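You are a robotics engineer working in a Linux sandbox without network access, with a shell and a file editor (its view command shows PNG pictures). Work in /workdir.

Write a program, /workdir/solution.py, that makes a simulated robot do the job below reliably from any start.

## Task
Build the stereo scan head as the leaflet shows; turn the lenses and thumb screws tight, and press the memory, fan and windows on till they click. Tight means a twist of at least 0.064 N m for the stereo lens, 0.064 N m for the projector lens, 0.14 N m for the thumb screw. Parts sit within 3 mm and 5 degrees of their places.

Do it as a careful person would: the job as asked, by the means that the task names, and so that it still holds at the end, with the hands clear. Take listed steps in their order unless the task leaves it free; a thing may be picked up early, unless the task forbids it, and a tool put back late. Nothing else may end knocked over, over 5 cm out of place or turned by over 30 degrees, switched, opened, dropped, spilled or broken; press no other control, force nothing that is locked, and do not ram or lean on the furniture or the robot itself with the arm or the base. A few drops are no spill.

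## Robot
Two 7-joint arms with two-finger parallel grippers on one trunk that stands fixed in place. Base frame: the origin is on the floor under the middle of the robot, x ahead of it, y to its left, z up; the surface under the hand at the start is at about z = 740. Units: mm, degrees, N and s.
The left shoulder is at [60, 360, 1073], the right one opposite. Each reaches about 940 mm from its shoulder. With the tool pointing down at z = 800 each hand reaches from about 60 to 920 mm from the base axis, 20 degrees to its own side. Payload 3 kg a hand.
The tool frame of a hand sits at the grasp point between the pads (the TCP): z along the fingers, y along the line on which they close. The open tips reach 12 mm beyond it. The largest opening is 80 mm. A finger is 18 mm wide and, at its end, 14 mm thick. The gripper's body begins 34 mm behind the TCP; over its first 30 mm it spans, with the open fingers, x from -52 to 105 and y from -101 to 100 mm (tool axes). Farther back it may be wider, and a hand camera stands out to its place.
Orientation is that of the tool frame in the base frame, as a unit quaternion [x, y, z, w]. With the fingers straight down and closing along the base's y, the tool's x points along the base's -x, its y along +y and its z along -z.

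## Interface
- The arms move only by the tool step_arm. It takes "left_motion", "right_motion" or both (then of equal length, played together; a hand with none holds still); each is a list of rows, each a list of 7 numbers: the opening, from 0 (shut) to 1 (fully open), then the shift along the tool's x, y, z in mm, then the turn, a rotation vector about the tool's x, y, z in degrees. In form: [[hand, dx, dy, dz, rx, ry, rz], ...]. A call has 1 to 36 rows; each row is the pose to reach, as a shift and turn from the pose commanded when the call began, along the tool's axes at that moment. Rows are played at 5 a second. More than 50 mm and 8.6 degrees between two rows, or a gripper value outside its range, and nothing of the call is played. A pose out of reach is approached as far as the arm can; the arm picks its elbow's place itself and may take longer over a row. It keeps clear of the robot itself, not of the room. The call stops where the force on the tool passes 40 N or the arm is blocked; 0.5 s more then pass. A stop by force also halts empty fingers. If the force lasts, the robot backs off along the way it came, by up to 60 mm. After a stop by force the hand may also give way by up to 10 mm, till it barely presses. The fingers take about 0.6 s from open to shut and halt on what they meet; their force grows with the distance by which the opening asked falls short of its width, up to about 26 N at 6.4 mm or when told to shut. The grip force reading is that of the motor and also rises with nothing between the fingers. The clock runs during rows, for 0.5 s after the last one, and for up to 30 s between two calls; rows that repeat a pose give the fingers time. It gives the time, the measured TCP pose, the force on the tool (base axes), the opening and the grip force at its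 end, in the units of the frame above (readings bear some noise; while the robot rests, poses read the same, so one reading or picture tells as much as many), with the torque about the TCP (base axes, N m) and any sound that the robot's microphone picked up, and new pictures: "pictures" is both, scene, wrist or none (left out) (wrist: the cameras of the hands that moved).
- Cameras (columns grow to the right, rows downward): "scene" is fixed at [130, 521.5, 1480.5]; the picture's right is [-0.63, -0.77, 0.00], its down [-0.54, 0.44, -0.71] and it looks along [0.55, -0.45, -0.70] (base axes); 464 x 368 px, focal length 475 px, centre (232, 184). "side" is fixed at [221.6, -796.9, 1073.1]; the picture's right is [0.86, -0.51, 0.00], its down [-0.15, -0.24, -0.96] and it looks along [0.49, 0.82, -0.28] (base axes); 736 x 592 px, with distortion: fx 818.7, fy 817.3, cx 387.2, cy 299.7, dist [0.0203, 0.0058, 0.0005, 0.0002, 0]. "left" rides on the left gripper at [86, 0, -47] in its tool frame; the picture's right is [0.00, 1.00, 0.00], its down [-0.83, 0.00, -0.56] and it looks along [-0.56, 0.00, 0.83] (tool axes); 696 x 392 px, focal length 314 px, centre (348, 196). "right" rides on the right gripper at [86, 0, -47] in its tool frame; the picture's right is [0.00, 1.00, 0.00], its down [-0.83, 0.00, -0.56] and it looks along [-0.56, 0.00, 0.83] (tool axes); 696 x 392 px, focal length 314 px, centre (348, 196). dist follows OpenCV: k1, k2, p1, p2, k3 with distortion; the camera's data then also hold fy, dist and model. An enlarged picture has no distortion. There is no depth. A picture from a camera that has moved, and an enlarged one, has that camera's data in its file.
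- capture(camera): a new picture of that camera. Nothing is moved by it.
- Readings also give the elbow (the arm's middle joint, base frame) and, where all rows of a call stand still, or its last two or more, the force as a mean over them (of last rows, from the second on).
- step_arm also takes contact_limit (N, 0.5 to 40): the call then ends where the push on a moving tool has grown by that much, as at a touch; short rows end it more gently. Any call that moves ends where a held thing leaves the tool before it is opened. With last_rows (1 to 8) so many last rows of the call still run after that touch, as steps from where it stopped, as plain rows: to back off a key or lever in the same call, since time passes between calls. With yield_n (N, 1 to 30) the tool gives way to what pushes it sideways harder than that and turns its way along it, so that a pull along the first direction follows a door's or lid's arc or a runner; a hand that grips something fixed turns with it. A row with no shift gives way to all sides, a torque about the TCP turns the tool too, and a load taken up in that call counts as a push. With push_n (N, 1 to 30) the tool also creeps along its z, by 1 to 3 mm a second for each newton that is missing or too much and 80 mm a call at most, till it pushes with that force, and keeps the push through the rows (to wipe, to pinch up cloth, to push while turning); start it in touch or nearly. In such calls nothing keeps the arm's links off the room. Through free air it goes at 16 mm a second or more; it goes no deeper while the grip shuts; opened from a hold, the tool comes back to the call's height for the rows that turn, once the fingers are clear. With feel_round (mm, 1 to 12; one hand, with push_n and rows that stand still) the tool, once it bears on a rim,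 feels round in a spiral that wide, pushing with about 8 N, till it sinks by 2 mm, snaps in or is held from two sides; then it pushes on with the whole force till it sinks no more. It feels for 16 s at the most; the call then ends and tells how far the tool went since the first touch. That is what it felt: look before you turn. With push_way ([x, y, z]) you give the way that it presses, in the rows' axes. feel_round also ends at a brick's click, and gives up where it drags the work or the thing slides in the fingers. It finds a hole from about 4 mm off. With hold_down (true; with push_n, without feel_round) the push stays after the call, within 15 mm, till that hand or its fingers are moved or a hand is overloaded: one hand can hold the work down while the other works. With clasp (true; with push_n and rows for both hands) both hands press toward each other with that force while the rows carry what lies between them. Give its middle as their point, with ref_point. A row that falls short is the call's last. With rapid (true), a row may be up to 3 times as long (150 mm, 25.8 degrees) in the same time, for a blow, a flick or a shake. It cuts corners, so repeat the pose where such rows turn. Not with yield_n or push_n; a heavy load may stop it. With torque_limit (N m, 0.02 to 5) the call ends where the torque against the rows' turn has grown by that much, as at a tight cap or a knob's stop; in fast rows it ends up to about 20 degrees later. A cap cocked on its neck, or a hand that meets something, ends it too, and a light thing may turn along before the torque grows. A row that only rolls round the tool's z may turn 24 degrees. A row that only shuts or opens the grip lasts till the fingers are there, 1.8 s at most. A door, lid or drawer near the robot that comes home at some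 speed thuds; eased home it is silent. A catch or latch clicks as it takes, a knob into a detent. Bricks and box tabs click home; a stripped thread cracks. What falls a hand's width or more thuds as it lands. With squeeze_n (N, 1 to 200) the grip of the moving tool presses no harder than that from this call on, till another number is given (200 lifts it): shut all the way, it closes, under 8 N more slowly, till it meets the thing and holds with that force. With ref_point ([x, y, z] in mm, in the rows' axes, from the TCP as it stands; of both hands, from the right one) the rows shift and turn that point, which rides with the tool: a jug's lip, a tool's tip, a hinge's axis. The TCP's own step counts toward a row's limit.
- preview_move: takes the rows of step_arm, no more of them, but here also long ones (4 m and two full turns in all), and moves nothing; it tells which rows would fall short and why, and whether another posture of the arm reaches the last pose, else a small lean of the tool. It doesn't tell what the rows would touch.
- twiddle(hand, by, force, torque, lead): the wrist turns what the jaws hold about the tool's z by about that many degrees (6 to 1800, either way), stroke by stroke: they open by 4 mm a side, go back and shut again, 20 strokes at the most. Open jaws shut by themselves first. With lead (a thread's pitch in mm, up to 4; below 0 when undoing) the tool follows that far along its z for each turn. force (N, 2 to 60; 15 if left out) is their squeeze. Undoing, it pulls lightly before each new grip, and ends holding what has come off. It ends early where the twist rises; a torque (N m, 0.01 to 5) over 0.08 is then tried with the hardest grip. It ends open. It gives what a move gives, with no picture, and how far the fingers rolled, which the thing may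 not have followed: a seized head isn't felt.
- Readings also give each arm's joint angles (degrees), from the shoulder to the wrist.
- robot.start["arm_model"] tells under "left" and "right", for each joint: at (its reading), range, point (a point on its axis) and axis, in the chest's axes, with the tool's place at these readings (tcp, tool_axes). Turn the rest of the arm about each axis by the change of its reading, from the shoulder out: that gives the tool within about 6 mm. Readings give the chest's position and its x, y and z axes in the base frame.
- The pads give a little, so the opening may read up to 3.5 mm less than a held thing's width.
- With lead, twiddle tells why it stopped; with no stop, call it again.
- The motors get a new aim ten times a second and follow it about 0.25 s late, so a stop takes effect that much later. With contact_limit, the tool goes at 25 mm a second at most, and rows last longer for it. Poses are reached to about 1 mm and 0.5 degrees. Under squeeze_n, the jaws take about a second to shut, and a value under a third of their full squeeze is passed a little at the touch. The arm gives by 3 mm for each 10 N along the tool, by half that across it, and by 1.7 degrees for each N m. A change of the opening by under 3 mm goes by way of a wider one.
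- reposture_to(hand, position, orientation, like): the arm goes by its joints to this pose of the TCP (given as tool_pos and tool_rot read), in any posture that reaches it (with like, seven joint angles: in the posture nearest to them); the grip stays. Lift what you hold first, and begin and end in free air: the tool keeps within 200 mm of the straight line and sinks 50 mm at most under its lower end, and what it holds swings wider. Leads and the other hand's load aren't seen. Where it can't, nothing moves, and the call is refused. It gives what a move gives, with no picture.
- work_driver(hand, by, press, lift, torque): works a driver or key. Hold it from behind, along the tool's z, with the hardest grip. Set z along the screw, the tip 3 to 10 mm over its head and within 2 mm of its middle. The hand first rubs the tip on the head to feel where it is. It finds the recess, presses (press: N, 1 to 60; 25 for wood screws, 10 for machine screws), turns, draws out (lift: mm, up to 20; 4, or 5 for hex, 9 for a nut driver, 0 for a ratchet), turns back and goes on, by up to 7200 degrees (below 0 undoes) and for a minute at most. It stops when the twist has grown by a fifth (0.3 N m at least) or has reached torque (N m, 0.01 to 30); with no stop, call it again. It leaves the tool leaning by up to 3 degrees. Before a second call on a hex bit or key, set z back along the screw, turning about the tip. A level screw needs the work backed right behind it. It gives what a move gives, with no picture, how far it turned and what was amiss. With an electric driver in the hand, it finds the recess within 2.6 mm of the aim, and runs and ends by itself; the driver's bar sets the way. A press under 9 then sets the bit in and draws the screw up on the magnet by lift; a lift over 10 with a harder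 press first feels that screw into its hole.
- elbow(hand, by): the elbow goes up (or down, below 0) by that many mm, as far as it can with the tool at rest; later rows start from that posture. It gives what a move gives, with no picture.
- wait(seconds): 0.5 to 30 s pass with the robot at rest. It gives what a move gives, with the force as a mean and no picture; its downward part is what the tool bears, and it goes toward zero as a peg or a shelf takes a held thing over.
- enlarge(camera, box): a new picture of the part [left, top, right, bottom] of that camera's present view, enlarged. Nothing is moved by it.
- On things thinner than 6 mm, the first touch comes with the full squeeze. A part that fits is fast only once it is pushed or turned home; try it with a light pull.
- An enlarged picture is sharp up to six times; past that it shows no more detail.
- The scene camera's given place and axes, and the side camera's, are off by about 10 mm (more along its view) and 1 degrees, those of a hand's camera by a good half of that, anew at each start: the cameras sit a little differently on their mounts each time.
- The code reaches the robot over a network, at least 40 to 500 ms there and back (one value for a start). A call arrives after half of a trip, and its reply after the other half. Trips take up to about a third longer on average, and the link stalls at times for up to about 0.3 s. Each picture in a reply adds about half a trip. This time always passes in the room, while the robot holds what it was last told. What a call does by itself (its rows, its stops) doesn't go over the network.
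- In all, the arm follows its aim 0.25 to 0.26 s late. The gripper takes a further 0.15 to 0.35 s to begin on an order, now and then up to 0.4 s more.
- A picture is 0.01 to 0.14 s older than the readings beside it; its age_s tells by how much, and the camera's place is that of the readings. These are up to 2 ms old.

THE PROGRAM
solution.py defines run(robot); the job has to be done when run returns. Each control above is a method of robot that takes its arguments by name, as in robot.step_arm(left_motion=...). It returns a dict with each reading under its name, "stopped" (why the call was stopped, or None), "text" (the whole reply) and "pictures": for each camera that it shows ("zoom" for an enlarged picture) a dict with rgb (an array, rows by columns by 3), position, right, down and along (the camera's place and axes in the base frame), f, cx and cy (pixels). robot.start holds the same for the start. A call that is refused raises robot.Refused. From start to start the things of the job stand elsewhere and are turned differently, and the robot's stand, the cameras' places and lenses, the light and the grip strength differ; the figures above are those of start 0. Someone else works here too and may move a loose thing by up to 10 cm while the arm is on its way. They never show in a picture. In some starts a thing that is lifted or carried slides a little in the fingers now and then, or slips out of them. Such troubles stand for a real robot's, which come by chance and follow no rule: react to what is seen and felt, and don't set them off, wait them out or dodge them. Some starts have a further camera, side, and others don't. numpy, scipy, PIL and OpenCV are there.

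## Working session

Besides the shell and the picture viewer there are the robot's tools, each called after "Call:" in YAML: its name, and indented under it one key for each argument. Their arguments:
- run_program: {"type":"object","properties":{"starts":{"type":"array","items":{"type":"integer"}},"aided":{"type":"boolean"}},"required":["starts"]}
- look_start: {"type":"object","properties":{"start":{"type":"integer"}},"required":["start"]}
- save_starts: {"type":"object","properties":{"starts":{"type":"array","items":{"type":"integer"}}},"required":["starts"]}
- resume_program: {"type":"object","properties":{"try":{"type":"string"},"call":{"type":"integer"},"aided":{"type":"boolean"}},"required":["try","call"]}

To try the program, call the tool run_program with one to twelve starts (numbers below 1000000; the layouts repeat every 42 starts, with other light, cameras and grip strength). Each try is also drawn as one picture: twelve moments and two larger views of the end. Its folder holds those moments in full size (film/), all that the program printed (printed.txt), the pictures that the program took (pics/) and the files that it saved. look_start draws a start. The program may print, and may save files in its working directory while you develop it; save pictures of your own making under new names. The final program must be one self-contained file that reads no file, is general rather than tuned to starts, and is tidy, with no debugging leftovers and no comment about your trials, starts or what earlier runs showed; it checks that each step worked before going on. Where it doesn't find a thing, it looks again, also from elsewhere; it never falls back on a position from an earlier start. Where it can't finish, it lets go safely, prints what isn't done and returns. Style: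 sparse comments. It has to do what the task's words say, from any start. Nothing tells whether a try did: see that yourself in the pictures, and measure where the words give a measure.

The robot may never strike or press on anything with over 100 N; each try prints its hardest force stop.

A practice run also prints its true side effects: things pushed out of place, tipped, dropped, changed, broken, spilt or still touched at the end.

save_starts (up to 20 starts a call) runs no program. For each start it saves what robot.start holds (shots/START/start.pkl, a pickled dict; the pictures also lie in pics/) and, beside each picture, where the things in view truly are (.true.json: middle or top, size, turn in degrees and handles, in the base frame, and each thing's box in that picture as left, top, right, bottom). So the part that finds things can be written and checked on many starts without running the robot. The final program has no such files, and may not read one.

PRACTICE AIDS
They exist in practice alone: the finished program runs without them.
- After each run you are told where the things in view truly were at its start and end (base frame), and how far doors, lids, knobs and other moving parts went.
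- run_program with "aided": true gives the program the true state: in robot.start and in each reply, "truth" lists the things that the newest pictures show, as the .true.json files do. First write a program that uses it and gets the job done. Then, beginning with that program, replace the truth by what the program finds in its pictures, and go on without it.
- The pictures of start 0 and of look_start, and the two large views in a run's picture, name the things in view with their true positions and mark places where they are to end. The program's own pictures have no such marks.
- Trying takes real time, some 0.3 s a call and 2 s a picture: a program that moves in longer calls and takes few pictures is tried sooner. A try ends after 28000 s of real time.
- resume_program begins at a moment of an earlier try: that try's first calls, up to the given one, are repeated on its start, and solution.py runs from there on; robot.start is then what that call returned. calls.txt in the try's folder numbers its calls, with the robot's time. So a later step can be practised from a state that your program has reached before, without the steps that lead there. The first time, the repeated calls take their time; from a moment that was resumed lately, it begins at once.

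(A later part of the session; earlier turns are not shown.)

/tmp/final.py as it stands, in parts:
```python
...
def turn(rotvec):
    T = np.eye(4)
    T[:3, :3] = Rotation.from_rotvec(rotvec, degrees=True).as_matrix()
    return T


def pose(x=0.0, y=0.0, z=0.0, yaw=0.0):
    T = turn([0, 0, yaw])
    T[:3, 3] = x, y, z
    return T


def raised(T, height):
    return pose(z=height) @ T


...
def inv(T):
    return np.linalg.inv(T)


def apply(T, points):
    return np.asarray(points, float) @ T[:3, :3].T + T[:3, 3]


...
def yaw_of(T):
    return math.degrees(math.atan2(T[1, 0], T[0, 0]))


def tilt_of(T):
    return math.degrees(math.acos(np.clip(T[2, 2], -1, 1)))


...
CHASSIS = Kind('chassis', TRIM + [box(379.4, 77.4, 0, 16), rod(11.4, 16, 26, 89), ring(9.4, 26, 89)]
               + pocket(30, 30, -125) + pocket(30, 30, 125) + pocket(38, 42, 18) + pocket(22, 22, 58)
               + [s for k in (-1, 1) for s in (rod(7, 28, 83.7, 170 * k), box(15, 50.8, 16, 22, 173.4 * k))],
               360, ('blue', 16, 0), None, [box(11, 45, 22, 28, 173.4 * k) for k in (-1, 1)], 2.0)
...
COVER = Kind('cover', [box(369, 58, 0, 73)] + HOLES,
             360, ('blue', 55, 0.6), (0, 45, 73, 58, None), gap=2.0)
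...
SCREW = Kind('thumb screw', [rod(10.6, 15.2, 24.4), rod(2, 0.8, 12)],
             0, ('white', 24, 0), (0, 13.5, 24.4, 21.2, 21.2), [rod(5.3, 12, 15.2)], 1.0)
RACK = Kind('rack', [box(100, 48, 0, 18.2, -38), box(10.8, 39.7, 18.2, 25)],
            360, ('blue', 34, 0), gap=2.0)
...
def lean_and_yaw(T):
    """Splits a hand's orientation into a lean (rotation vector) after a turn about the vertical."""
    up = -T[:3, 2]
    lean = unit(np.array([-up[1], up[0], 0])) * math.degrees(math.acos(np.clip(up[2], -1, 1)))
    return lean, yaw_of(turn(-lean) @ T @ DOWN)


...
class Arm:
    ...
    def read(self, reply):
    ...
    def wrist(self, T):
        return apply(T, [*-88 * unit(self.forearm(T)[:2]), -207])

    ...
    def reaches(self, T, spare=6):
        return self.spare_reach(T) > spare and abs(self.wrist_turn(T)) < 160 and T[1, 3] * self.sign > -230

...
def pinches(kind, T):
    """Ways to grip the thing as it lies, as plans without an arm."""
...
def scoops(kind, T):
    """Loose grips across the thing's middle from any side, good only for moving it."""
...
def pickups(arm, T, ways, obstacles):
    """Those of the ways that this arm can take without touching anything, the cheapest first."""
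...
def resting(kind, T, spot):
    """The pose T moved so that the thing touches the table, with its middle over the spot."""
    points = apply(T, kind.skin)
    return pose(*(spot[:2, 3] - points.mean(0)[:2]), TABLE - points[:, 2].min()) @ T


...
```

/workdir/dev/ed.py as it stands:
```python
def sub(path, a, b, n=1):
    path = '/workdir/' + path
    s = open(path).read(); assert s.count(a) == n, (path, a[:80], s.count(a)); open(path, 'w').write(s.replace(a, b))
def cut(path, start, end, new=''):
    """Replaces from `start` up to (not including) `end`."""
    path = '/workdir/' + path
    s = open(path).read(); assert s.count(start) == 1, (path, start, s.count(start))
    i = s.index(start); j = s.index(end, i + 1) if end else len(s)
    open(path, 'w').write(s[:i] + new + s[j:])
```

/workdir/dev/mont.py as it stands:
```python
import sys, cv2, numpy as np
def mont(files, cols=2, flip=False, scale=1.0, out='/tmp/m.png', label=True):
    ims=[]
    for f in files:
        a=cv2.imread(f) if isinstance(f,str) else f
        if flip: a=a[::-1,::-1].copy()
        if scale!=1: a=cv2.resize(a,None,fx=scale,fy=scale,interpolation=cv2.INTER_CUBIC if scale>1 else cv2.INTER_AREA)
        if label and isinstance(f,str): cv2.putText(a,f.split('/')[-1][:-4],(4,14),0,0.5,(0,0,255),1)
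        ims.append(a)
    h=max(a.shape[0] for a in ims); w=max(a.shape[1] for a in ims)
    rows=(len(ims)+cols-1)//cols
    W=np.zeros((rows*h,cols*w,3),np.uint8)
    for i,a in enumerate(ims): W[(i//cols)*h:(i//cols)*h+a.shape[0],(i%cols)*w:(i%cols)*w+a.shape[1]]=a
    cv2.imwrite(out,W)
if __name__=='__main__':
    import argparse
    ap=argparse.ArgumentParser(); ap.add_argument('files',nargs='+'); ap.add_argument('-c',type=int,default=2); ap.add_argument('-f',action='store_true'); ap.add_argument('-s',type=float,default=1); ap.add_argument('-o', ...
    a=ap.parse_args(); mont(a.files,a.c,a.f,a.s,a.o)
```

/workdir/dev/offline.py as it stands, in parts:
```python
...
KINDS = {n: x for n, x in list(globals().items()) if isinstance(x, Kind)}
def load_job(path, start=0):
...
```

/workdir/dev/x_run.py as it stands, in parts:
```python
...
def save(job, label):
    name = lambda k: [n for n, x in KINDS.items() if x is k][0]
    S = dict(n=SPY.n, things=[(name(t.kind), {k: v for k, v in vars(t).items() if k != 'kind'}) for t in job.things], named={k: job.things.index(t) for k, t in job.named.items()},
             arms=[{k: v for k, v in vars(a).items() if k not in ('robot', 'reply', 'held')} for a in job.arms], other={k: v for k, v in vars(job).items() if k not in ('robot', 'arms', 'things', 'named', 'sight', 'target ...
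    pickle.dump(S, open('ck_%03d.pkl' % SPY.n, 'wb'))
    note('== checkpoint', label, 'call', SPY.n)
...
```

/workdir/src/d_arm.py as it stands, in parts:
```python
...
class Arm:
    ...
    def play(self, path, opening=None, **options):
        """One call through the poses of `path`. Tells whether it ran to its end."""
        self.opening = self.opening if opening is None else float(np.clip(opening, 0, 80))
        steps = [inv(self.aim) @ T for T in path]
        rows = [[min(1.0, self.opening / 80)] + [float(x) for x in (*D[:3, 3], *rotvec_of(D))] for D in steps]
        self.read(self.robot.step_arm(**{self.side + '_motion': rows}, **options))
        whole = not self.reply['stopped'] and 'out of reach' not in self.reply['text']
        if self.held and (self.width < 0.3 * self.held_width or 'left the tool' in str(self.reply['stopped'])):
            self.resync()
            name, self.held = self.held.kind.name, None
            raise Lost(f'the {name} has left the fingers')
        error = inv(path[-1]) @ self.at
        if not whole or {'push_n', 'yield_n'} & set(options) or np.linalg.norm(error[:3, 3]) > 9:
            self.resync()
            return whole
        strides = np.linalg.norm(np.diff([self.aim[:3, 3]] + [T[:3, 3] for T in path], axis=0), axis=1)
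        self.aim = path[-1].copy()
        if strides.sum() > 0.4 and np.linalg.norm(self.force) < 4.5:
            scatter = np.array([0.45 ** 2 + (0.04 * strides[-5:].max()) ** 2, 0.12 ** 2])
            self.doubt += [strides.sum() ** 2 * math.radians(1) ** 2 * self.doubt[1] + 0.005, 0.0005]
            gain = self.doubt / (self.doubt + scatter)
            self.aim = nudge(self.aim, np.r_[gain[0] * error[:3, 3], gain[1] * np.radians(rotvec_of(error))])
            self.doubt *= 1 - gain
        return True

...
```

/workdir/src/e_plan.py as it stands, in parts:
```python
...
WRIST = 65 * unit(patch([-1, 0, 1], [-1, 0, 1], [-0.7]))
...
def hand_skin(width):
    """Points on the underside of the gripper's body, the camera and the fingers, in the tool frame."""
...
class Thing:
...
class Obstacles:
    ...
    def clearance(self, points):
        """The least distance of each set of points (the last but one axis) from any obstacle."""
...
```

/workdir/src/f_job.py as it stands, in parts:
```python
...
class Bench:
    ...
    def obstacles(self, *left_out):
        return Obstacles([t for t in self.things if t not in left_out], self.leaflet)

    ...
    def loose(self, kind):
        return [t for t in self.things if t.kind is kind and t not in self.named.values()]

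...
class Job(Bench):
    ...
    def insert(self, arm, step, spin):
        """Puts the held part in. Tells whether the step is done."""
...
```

View /tmp/m.png

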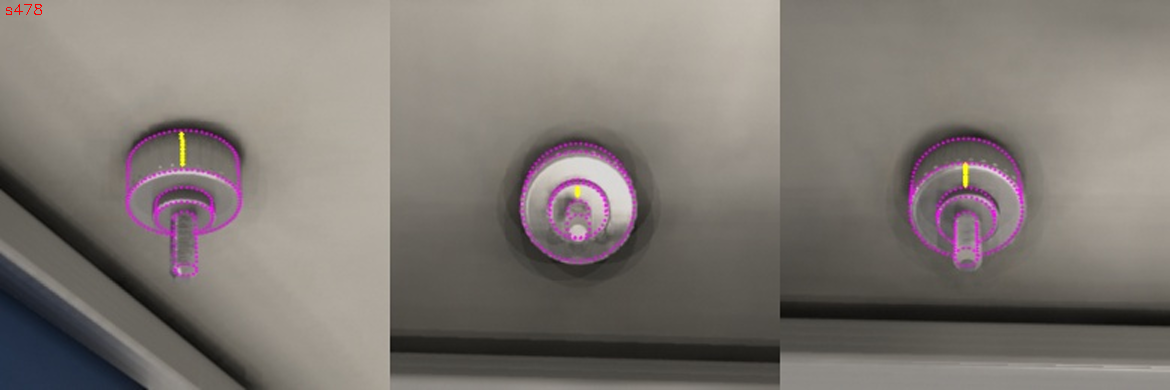

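View /workdir/runs/038_start67/film.png

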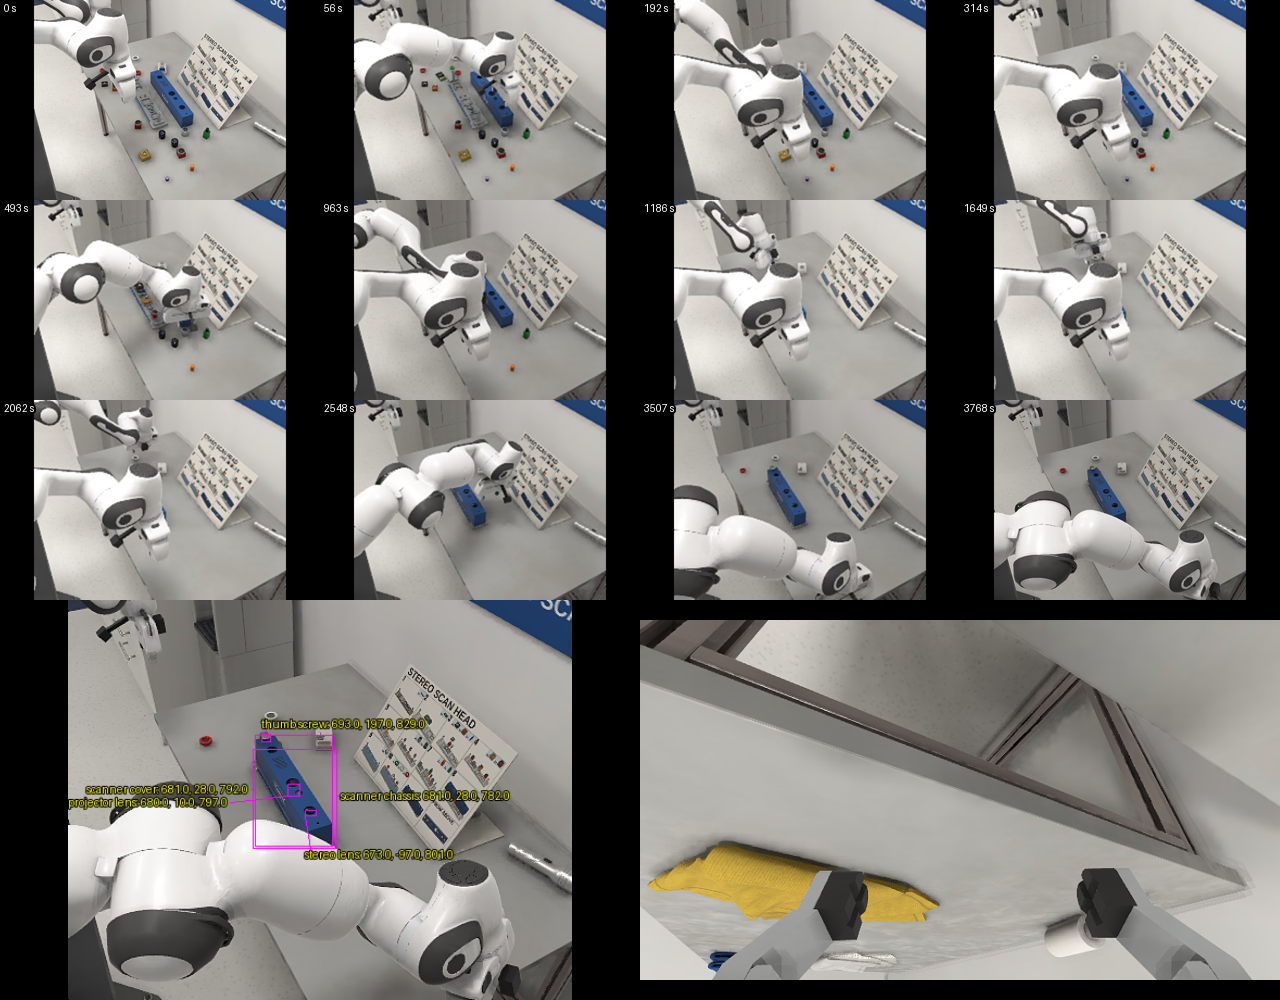

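```bash
cd /workdir; ls runs/038_start67/pics | grep -E "^(49[3-9]|50[0-4])" | tr '\n' ' '; python3 - <<'E'
from PIL import Image
im = Image.open('runs/038_start67/film/11_3768s.png'); print(im.size)
E
python3 dev/mont.py runs/038_start67/pics/{499,501,503}_left.png runs/038_start67/film/11_3768s.png -c 2 -s 1.2
```

```text
493_zoom.json 493_zoom.png (640, 400)[ WARN:0@0.024] global loadsave.cpp:275 findDecoder imread_('runs/038_start67/pics/499_left.png'): can't open/read file: check file path/integrity
Traceback (most recent call last):
  File "/workdir/dev/mont.py", line 18, in <module>
    a=ap.parse_args(); mont(a.files,a.c,a.f,a.s,a.o)
                       ~~~~^^^^^^^^^^^^^^^^^^^^^^^^^
  File "/workdir/dev/mont.py", line 7, in mont
    if scale!=1: a=cv2.resize(a,None,fx=scale,fy=scale,interpolation=cv2.INTER_CUBIC if scale>1 else cv2.INTER_AREA)
                   ~~~~~~~~~~^^^^^^^^^^^^^^^^^^^^^^^^^^^^^^^^^^^^^^^^^^^^^^^^^^^^^^^^^^^^^^^^^^^^^^^^^^^^^^^^^^^^^^^
cv2.error: OpenCV(4.12.0) /io/opencv/modules/imgproc/src/resize.cpp:4208: error: (-215:Assertion failed) !ssize.empty() in function 'resize'
```

View /tmp/m.png

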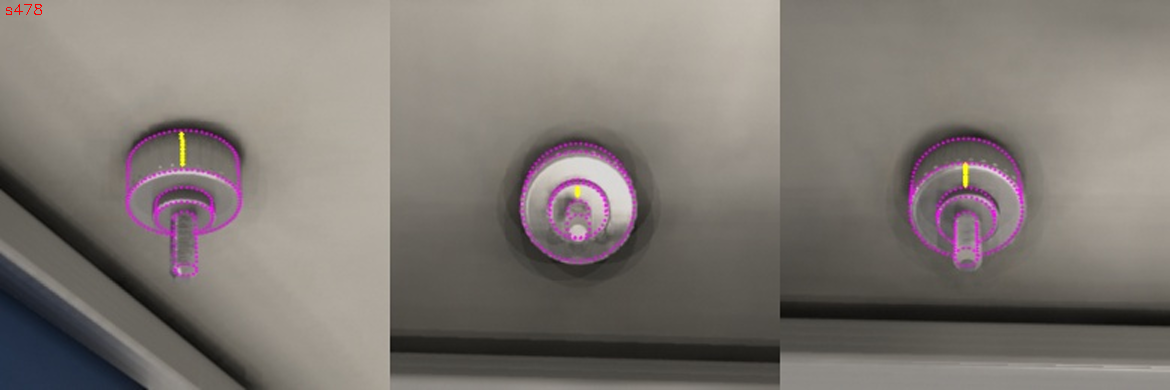

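```bash
cd /workdir; ls runs/038_start67/pics/*.png | xargs -n1 basename | tr '\n' ' ' | cut -c1-2500; echo; ls runs/038_start67/*.pkl | xargs -n1 basename | grep -E "^(ck_4|v4[89]|v5)" | tr '\n' ' '; python3 - <<'E'
from PIL import Image
im = Image.open('runs/038_start67/film/11_3768s.png'); im.crop((200,60,420,260)).resize((1100,1000), Image.LANCZOS).save('/tmp/m.png')
E
```

```text
000_left.png 000_right.png 000_scene.png 000_side.png 005_left.png 007_left.png 010_left.png 012_left.png 015_left.png 017_left.png 020_left.png 022_left.png 026_right.png 028_right.png 031_right.png 033_right.png 036_right.png 038_right.png 041_right.png 043_right.png 047_zoom.png 050_left.png 054_left.png 055_left.png 063_zoom.png 067_zoom.png 073_zoom.png 077_zoom.png 078_zoom.png 087_zoom.png 091_zoom.png 093_zoom.png 097_zoom.png 1001_zoom.png 1003_zoom.png 1005_zoom.png 1007_zoom.png 1009_zoom.png 100_zoom.png 1011_zoom.png 1013_zoom.png 1015_zoom.png 1017_zoom.png 101_zoom.png 1020_zoom.png 1022_zoom.png 1024_zoom.png 1026_zoom.png 1028_zoom.png 1030_zoom.png 1032_right.png 1034_right.png 1036_right.png 1038_zoom.png 1040_zoom.png 1042_zoom.png 1044_zoom.png 1046_zoom.png 1048_zoom.png 1050_zoom.png 1052_zoom.png 1054_zoom.png 1056_zoom.png 1058_zoom.png 105_zoom.png 1060_zoom.png 1062_zoom.png 1064_zoom.png 1066_zoom.png 1069_zoom.png 1071_zoom.png 1073_zoom.png 1075_zoom.png 1077_zoom.png 1079_zoom.png 1081_zoom.png 1083_zoom.png 1085_zoom.png 113_zoom.png 116_zoom.png 119_left.png 122_left.png 123_zoom.png 132_zoom.png 135_zoom.png 140_zoom.png 143_zoom.png 144_zoom.png 151_left.png 154_left.png 156_left.png 158_zoom.png 161_zoom.png 163_zoom.png 167_zoom.png 171_zoom.png 174_zoom.png 175_zoom.png 184_zoom.png 188_zoom.png 191_left.png 194_left.png 202_zoom.png 205_zoom.png 209_zoom.png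 210_zoom.png 221_zoom.png 225_zoom.png 228_zoom.png 231_zoom.png 232_zoom.png 244_zoom.png 246_zoom.png 250_zoom.png 253_zoom.png 254_zoom.png 261_zoom.png 264_zoom.png 267_zoom.png 270_zoom.png 271_zoom.png 282_zoom.png 311_zoom.png 314_zoom.png 317_zoom.png 320_zoom.png 321_zoom.png 332_zoom.png 361_zoom.png 364_zoom.png 370_zoom.png 373_zoom.png 374_zoom.png 382_zoom.png 411_zoom.png 414_zoom.png 418_zoom.png 421_zoom.png 422_zoom.png 430_zoom.png 432_zoom.png 438_zoom.png 441_zoom.png 442_zoom.png 448_zoom.png 450_right.png 452_right.png 454_right.png 459_right.png 462_right.png 471_right.png 474_zoom.png 477_zoom.png 480_zoom.png 481_zoom.png 493_zoom.png 542_zoom.png 544_zoom.png 549_zoom.png 555_left.png 557_left.png 559_left.png 561_zoom.png 563_zoom.png 566_zoom.png 568_zoom.png 570_zoom.png 572_zoom.png 575_zoom.png 577_zoom.png 579_zoom.png 581_zoom.png 583_zoom.png 585_zoom.png 587_zoom.png 589_zoom.png 591_zoom.png 594_zoom.png 596_zoom.png 598_zoom.png 600_zoom.png 602_zoom.png 604_zoom.png 606_zoom.png 608_zoom.png 610_left.png 613_left.png 615_left

ck_420.pkl ck_487.pkl ck_497.pkl v487.pkl v489.pkl v493.pkl 
```

View /tmp/m.png

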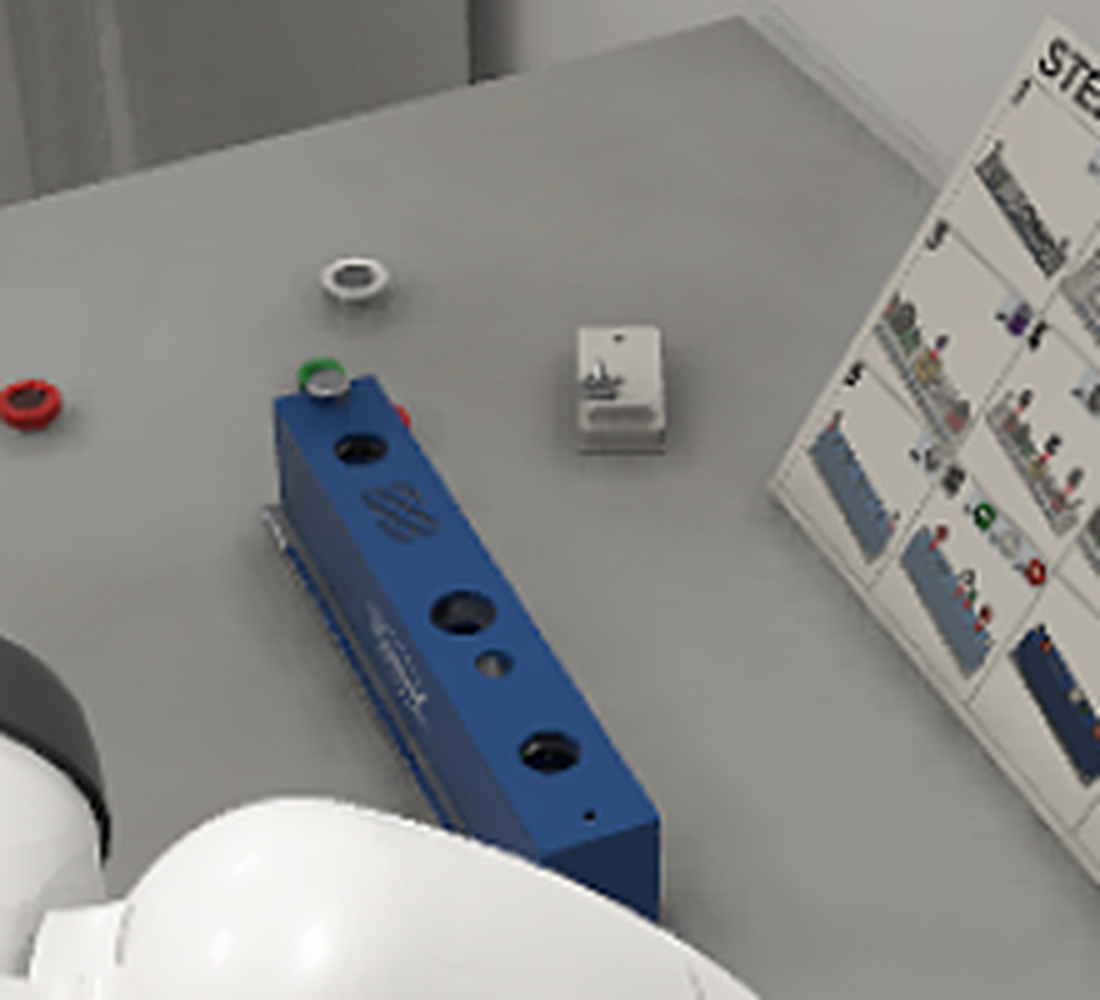

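```bash
cd /workdir; cat > /tmp/d62.py <<'E'
exec(open('/workdir/dev/offline.py').read())
import time
job = load_job('runs/038_start62/ck_478.pkl')
for t in job.things:
    if t not in job.named.values() or t.kind in (COVER, CHASSIS): print(t.kind.name, t.T[:3,3], round(yaw_of(t.T)), round(tilt_of(t.T)))
thing = job.loose(SCREW)[0]; kind, T = SCREW, thing.T; obstacles = job.obstacles(thing)
print('in chassis frame', apply(inv(job.named['chassis'].T), thing.middle), job.leaflet[:3,3])
ways = list(pinches(kind, T)); print(len(ways), collections.Counter(w.width for w in ways))
for arm in job.arms:
    p = pickups(arm, T, ways, obstacles); print(arm.side, len(p), [(round(w.cost,1), w.width, lean_and_yaw(T @ w.grasp)) for w in p[:3]])
    best = sorted(((obstacles.clearance(apply(T @ w.grasp, hand_skin(round(w.width) + 4))[None])[0], i) for i, w in enumerate(ways) if arm.reaches(T @ w.grasp)), reverse=True)[:8]
    for c, i in best: print('  room %.1f' % c, ways[i].width, (T @ ways[i].grasp)[:3,3], lean_and_yaw(T @ ways[i].grasp), 'wrist %.1f' % obstacles.clearance((arm.wrist(T @ ways[i].grasp) + WRIST)[None])[0])
E
python3 /tmp/d62.py
```

```text
chassis [686.37 -10.37 740.  ] -92 0
cover [686.93 -10.22 756.  ] -92 0
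rack [810.   222.86 740.  ] -96 0
red window [569.02 326.88 740.  ] -90 0
red window [587.59 413.42 740.  ] -90 0
green window [714.82 221.21 740.  ] -90 0
white window [813.94 400.09 740.  ] -90 0
thumb screw [759.2   39.16 764.4 ] 159 180
in chassis frame [-51.68  71.32  12.2 ] [941.95  28.81 747.  ]
1660 Counter({np.float64(21.2): 1272, np.float64(4.0): 318, np.float64(3.9): 70})
left 0 []
  room -7.0 4.0 [766.84  40.39 767.  ] (array([0., 0., 0.]), -170.8593009064671) wrist 169.0
  room -7.0 4.0 [763.02  39.77 767.  ] (array([0., 0., 0.]), -170.8593009064671) wrist 169.0
  room -7.7 21.2 [766.84  40.39 752.3 ] (array([0., 0., 0.]), -170.8593009064671) wrist 154.3
  room -7.7 21.2 [766.84  40.39 754.  ] (array([0., 0., 0.]), -170.8593009064671) wrist 156.0
  room -7.7 21.2 [766.84  40.39 756.5 ] (array([0., 0., 0.]), -170.8593009064671) wrist 158.5
  room -8.7 4.0 [759.2   39.16 767.  ] (array([0., 0., 0.]), -170.8593009064671) wrist 169.0
  room -11.5 21.2 [763.02  39.78 752.3 ] (array([0., 0., 0.]), -170.8593009064671) wrist 154.3
  room -11.5 21.2 [763.02  39.78 754.  ] (array([0., 0., 0.]), -170.8593009064671) wrist 156.0
right 0 []
  room -15.5 4.0 [763.19  39.8  768.38] (array([ 1.59, -9.87,  0.  ]), -170.8593009064671) wrist 153.1
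  room -15.5 4.0 [759.13  39.15 768.38] (array([ 1.59, -9.87,  0.  ]), -170.8593009064671) wrist 153.1
  room -17.4 21.2 [765.75  40.22 753.68] (array([ 1.59, -9.87,  0.  ]), -170.8593009064671) wrist 138.3
  room -17.7 21.2 [765.45  40.17 755.38] (array([ 1.59, -9.87,  0.  ]), -170.8593009064671) wrist 140.0
  room -18.1 4.0 [755.06  38.49 768.38] (array([ 1.59, -9.87,  0.  ]), -170.8593009064671) wrist 153.1
  room -18.1 21.2 [765.01  40.1  757.88] (array([ 1.59, -9.87,  0.  ]), -170.8593009064671) wrist 142.5
  room -20.7 21.2 [765.12  36.9  755.38] (array([-3.56, -9.34,  0.  ]), 159.1406990935329) wrist 144.9
  room -21.2 21.2 [764.71  37.06 757.88] (array([-3.56, -9.34,  0.  ]), 159.1406990935329) wrist 147.4
```

```bash
cd /workdir; cat > dev/t_map.py <<'E'
import os; os.environ['OMP_NUM_THREADS']=os.environ['OPENBLAS_NUM_THREADS']='1'
exec(open('/workdir/dev/offline.py').read())
import multiprocessing
job = load_job(sys.argv[1]); kind = KINDS[sys.argv[2]]
job.things = [t for t in job.things if t in job.named.values() or t.kind is RACK]
C = job.named['chassis'].T; obstacles = job.obstacles()
ATT = {'down': turn([180, 0, 0]), 'lean': turn([0, -61, 0]), 'side': turn([0, -90, 0]), 'up': np.eye(4)}
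US, VS = range(-240, 241, 60), (-170, -140, -115, -95, -80, -65, -53, 53, 65, 80, 95, 115, 140, 170)
def one(a):
    name, u, v = a; rng = np.random.default_rng(abs(hash((u, v))) % 1000)
    T = resting(kind, pose(yaw=rng.uniform(0, 360)) @ ATT[name], C @ pose(u, v))
    if obstacles.clearance(apply(raised(T, 1), kind.skin)[None])[0] < 0: return ' '
    thing = Thing(kind, T)
    if 'square' in globals(): T = square(kind, T, C)
    ways = list(pinches(kind, T))
    cost = min([w.cost for arm in job.arms for w in pickups(arm, T, ways, obstacles)], default=None)
    if cost is not None: return 'o' if cost < 8 else 'p'
    ways = list(scoops(kind, T))
    return 's' if any(pickups(arm, T, ways, obstacles) for arm in job.arms) else 'X'
print('chassis', C[:3, 3])
with multiprocessing.Pool(2) as pool:
    out = {n: np.array(pool.map(one, [(n, u, v) for v in VS for u in US])).reshape(len(VS), -1) for n in sys.argv[3:]}
print('     ', *['%-18s' % n for n in out])
for i, v in reversed(list(enumerate(VS))): print('%5d' % v, *[' '.join(out[n][i]) + ' ' for n in out])
E
time python3 dev/t_map.py runs/038_start62/ck_478.pkl SCREW down lean side; grep -H -B1 "^LOST.*left the fingers" runs/03[5-8]_start*/log.txt | grep -oE "0[0-9]+_start[0-9]+/log.txt-   #[0-9]+ step_arm . [0-9]+|p=\[[^]]*\]|stopped in row [0-9]+|LOST the .* has" | tr '\n' ' ' | sed 's/ has /\n/g; s/\/log.txt-//g; s/  */ /g; s/step_arm//g; s/stopped in//g; s/LOST the//g'
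```

```text
chassis [686.37 -10.37 740.  ]
Still running in the background as job /tmp/bash_jobs.1000/46eb339c4590 (pid 12875).
```

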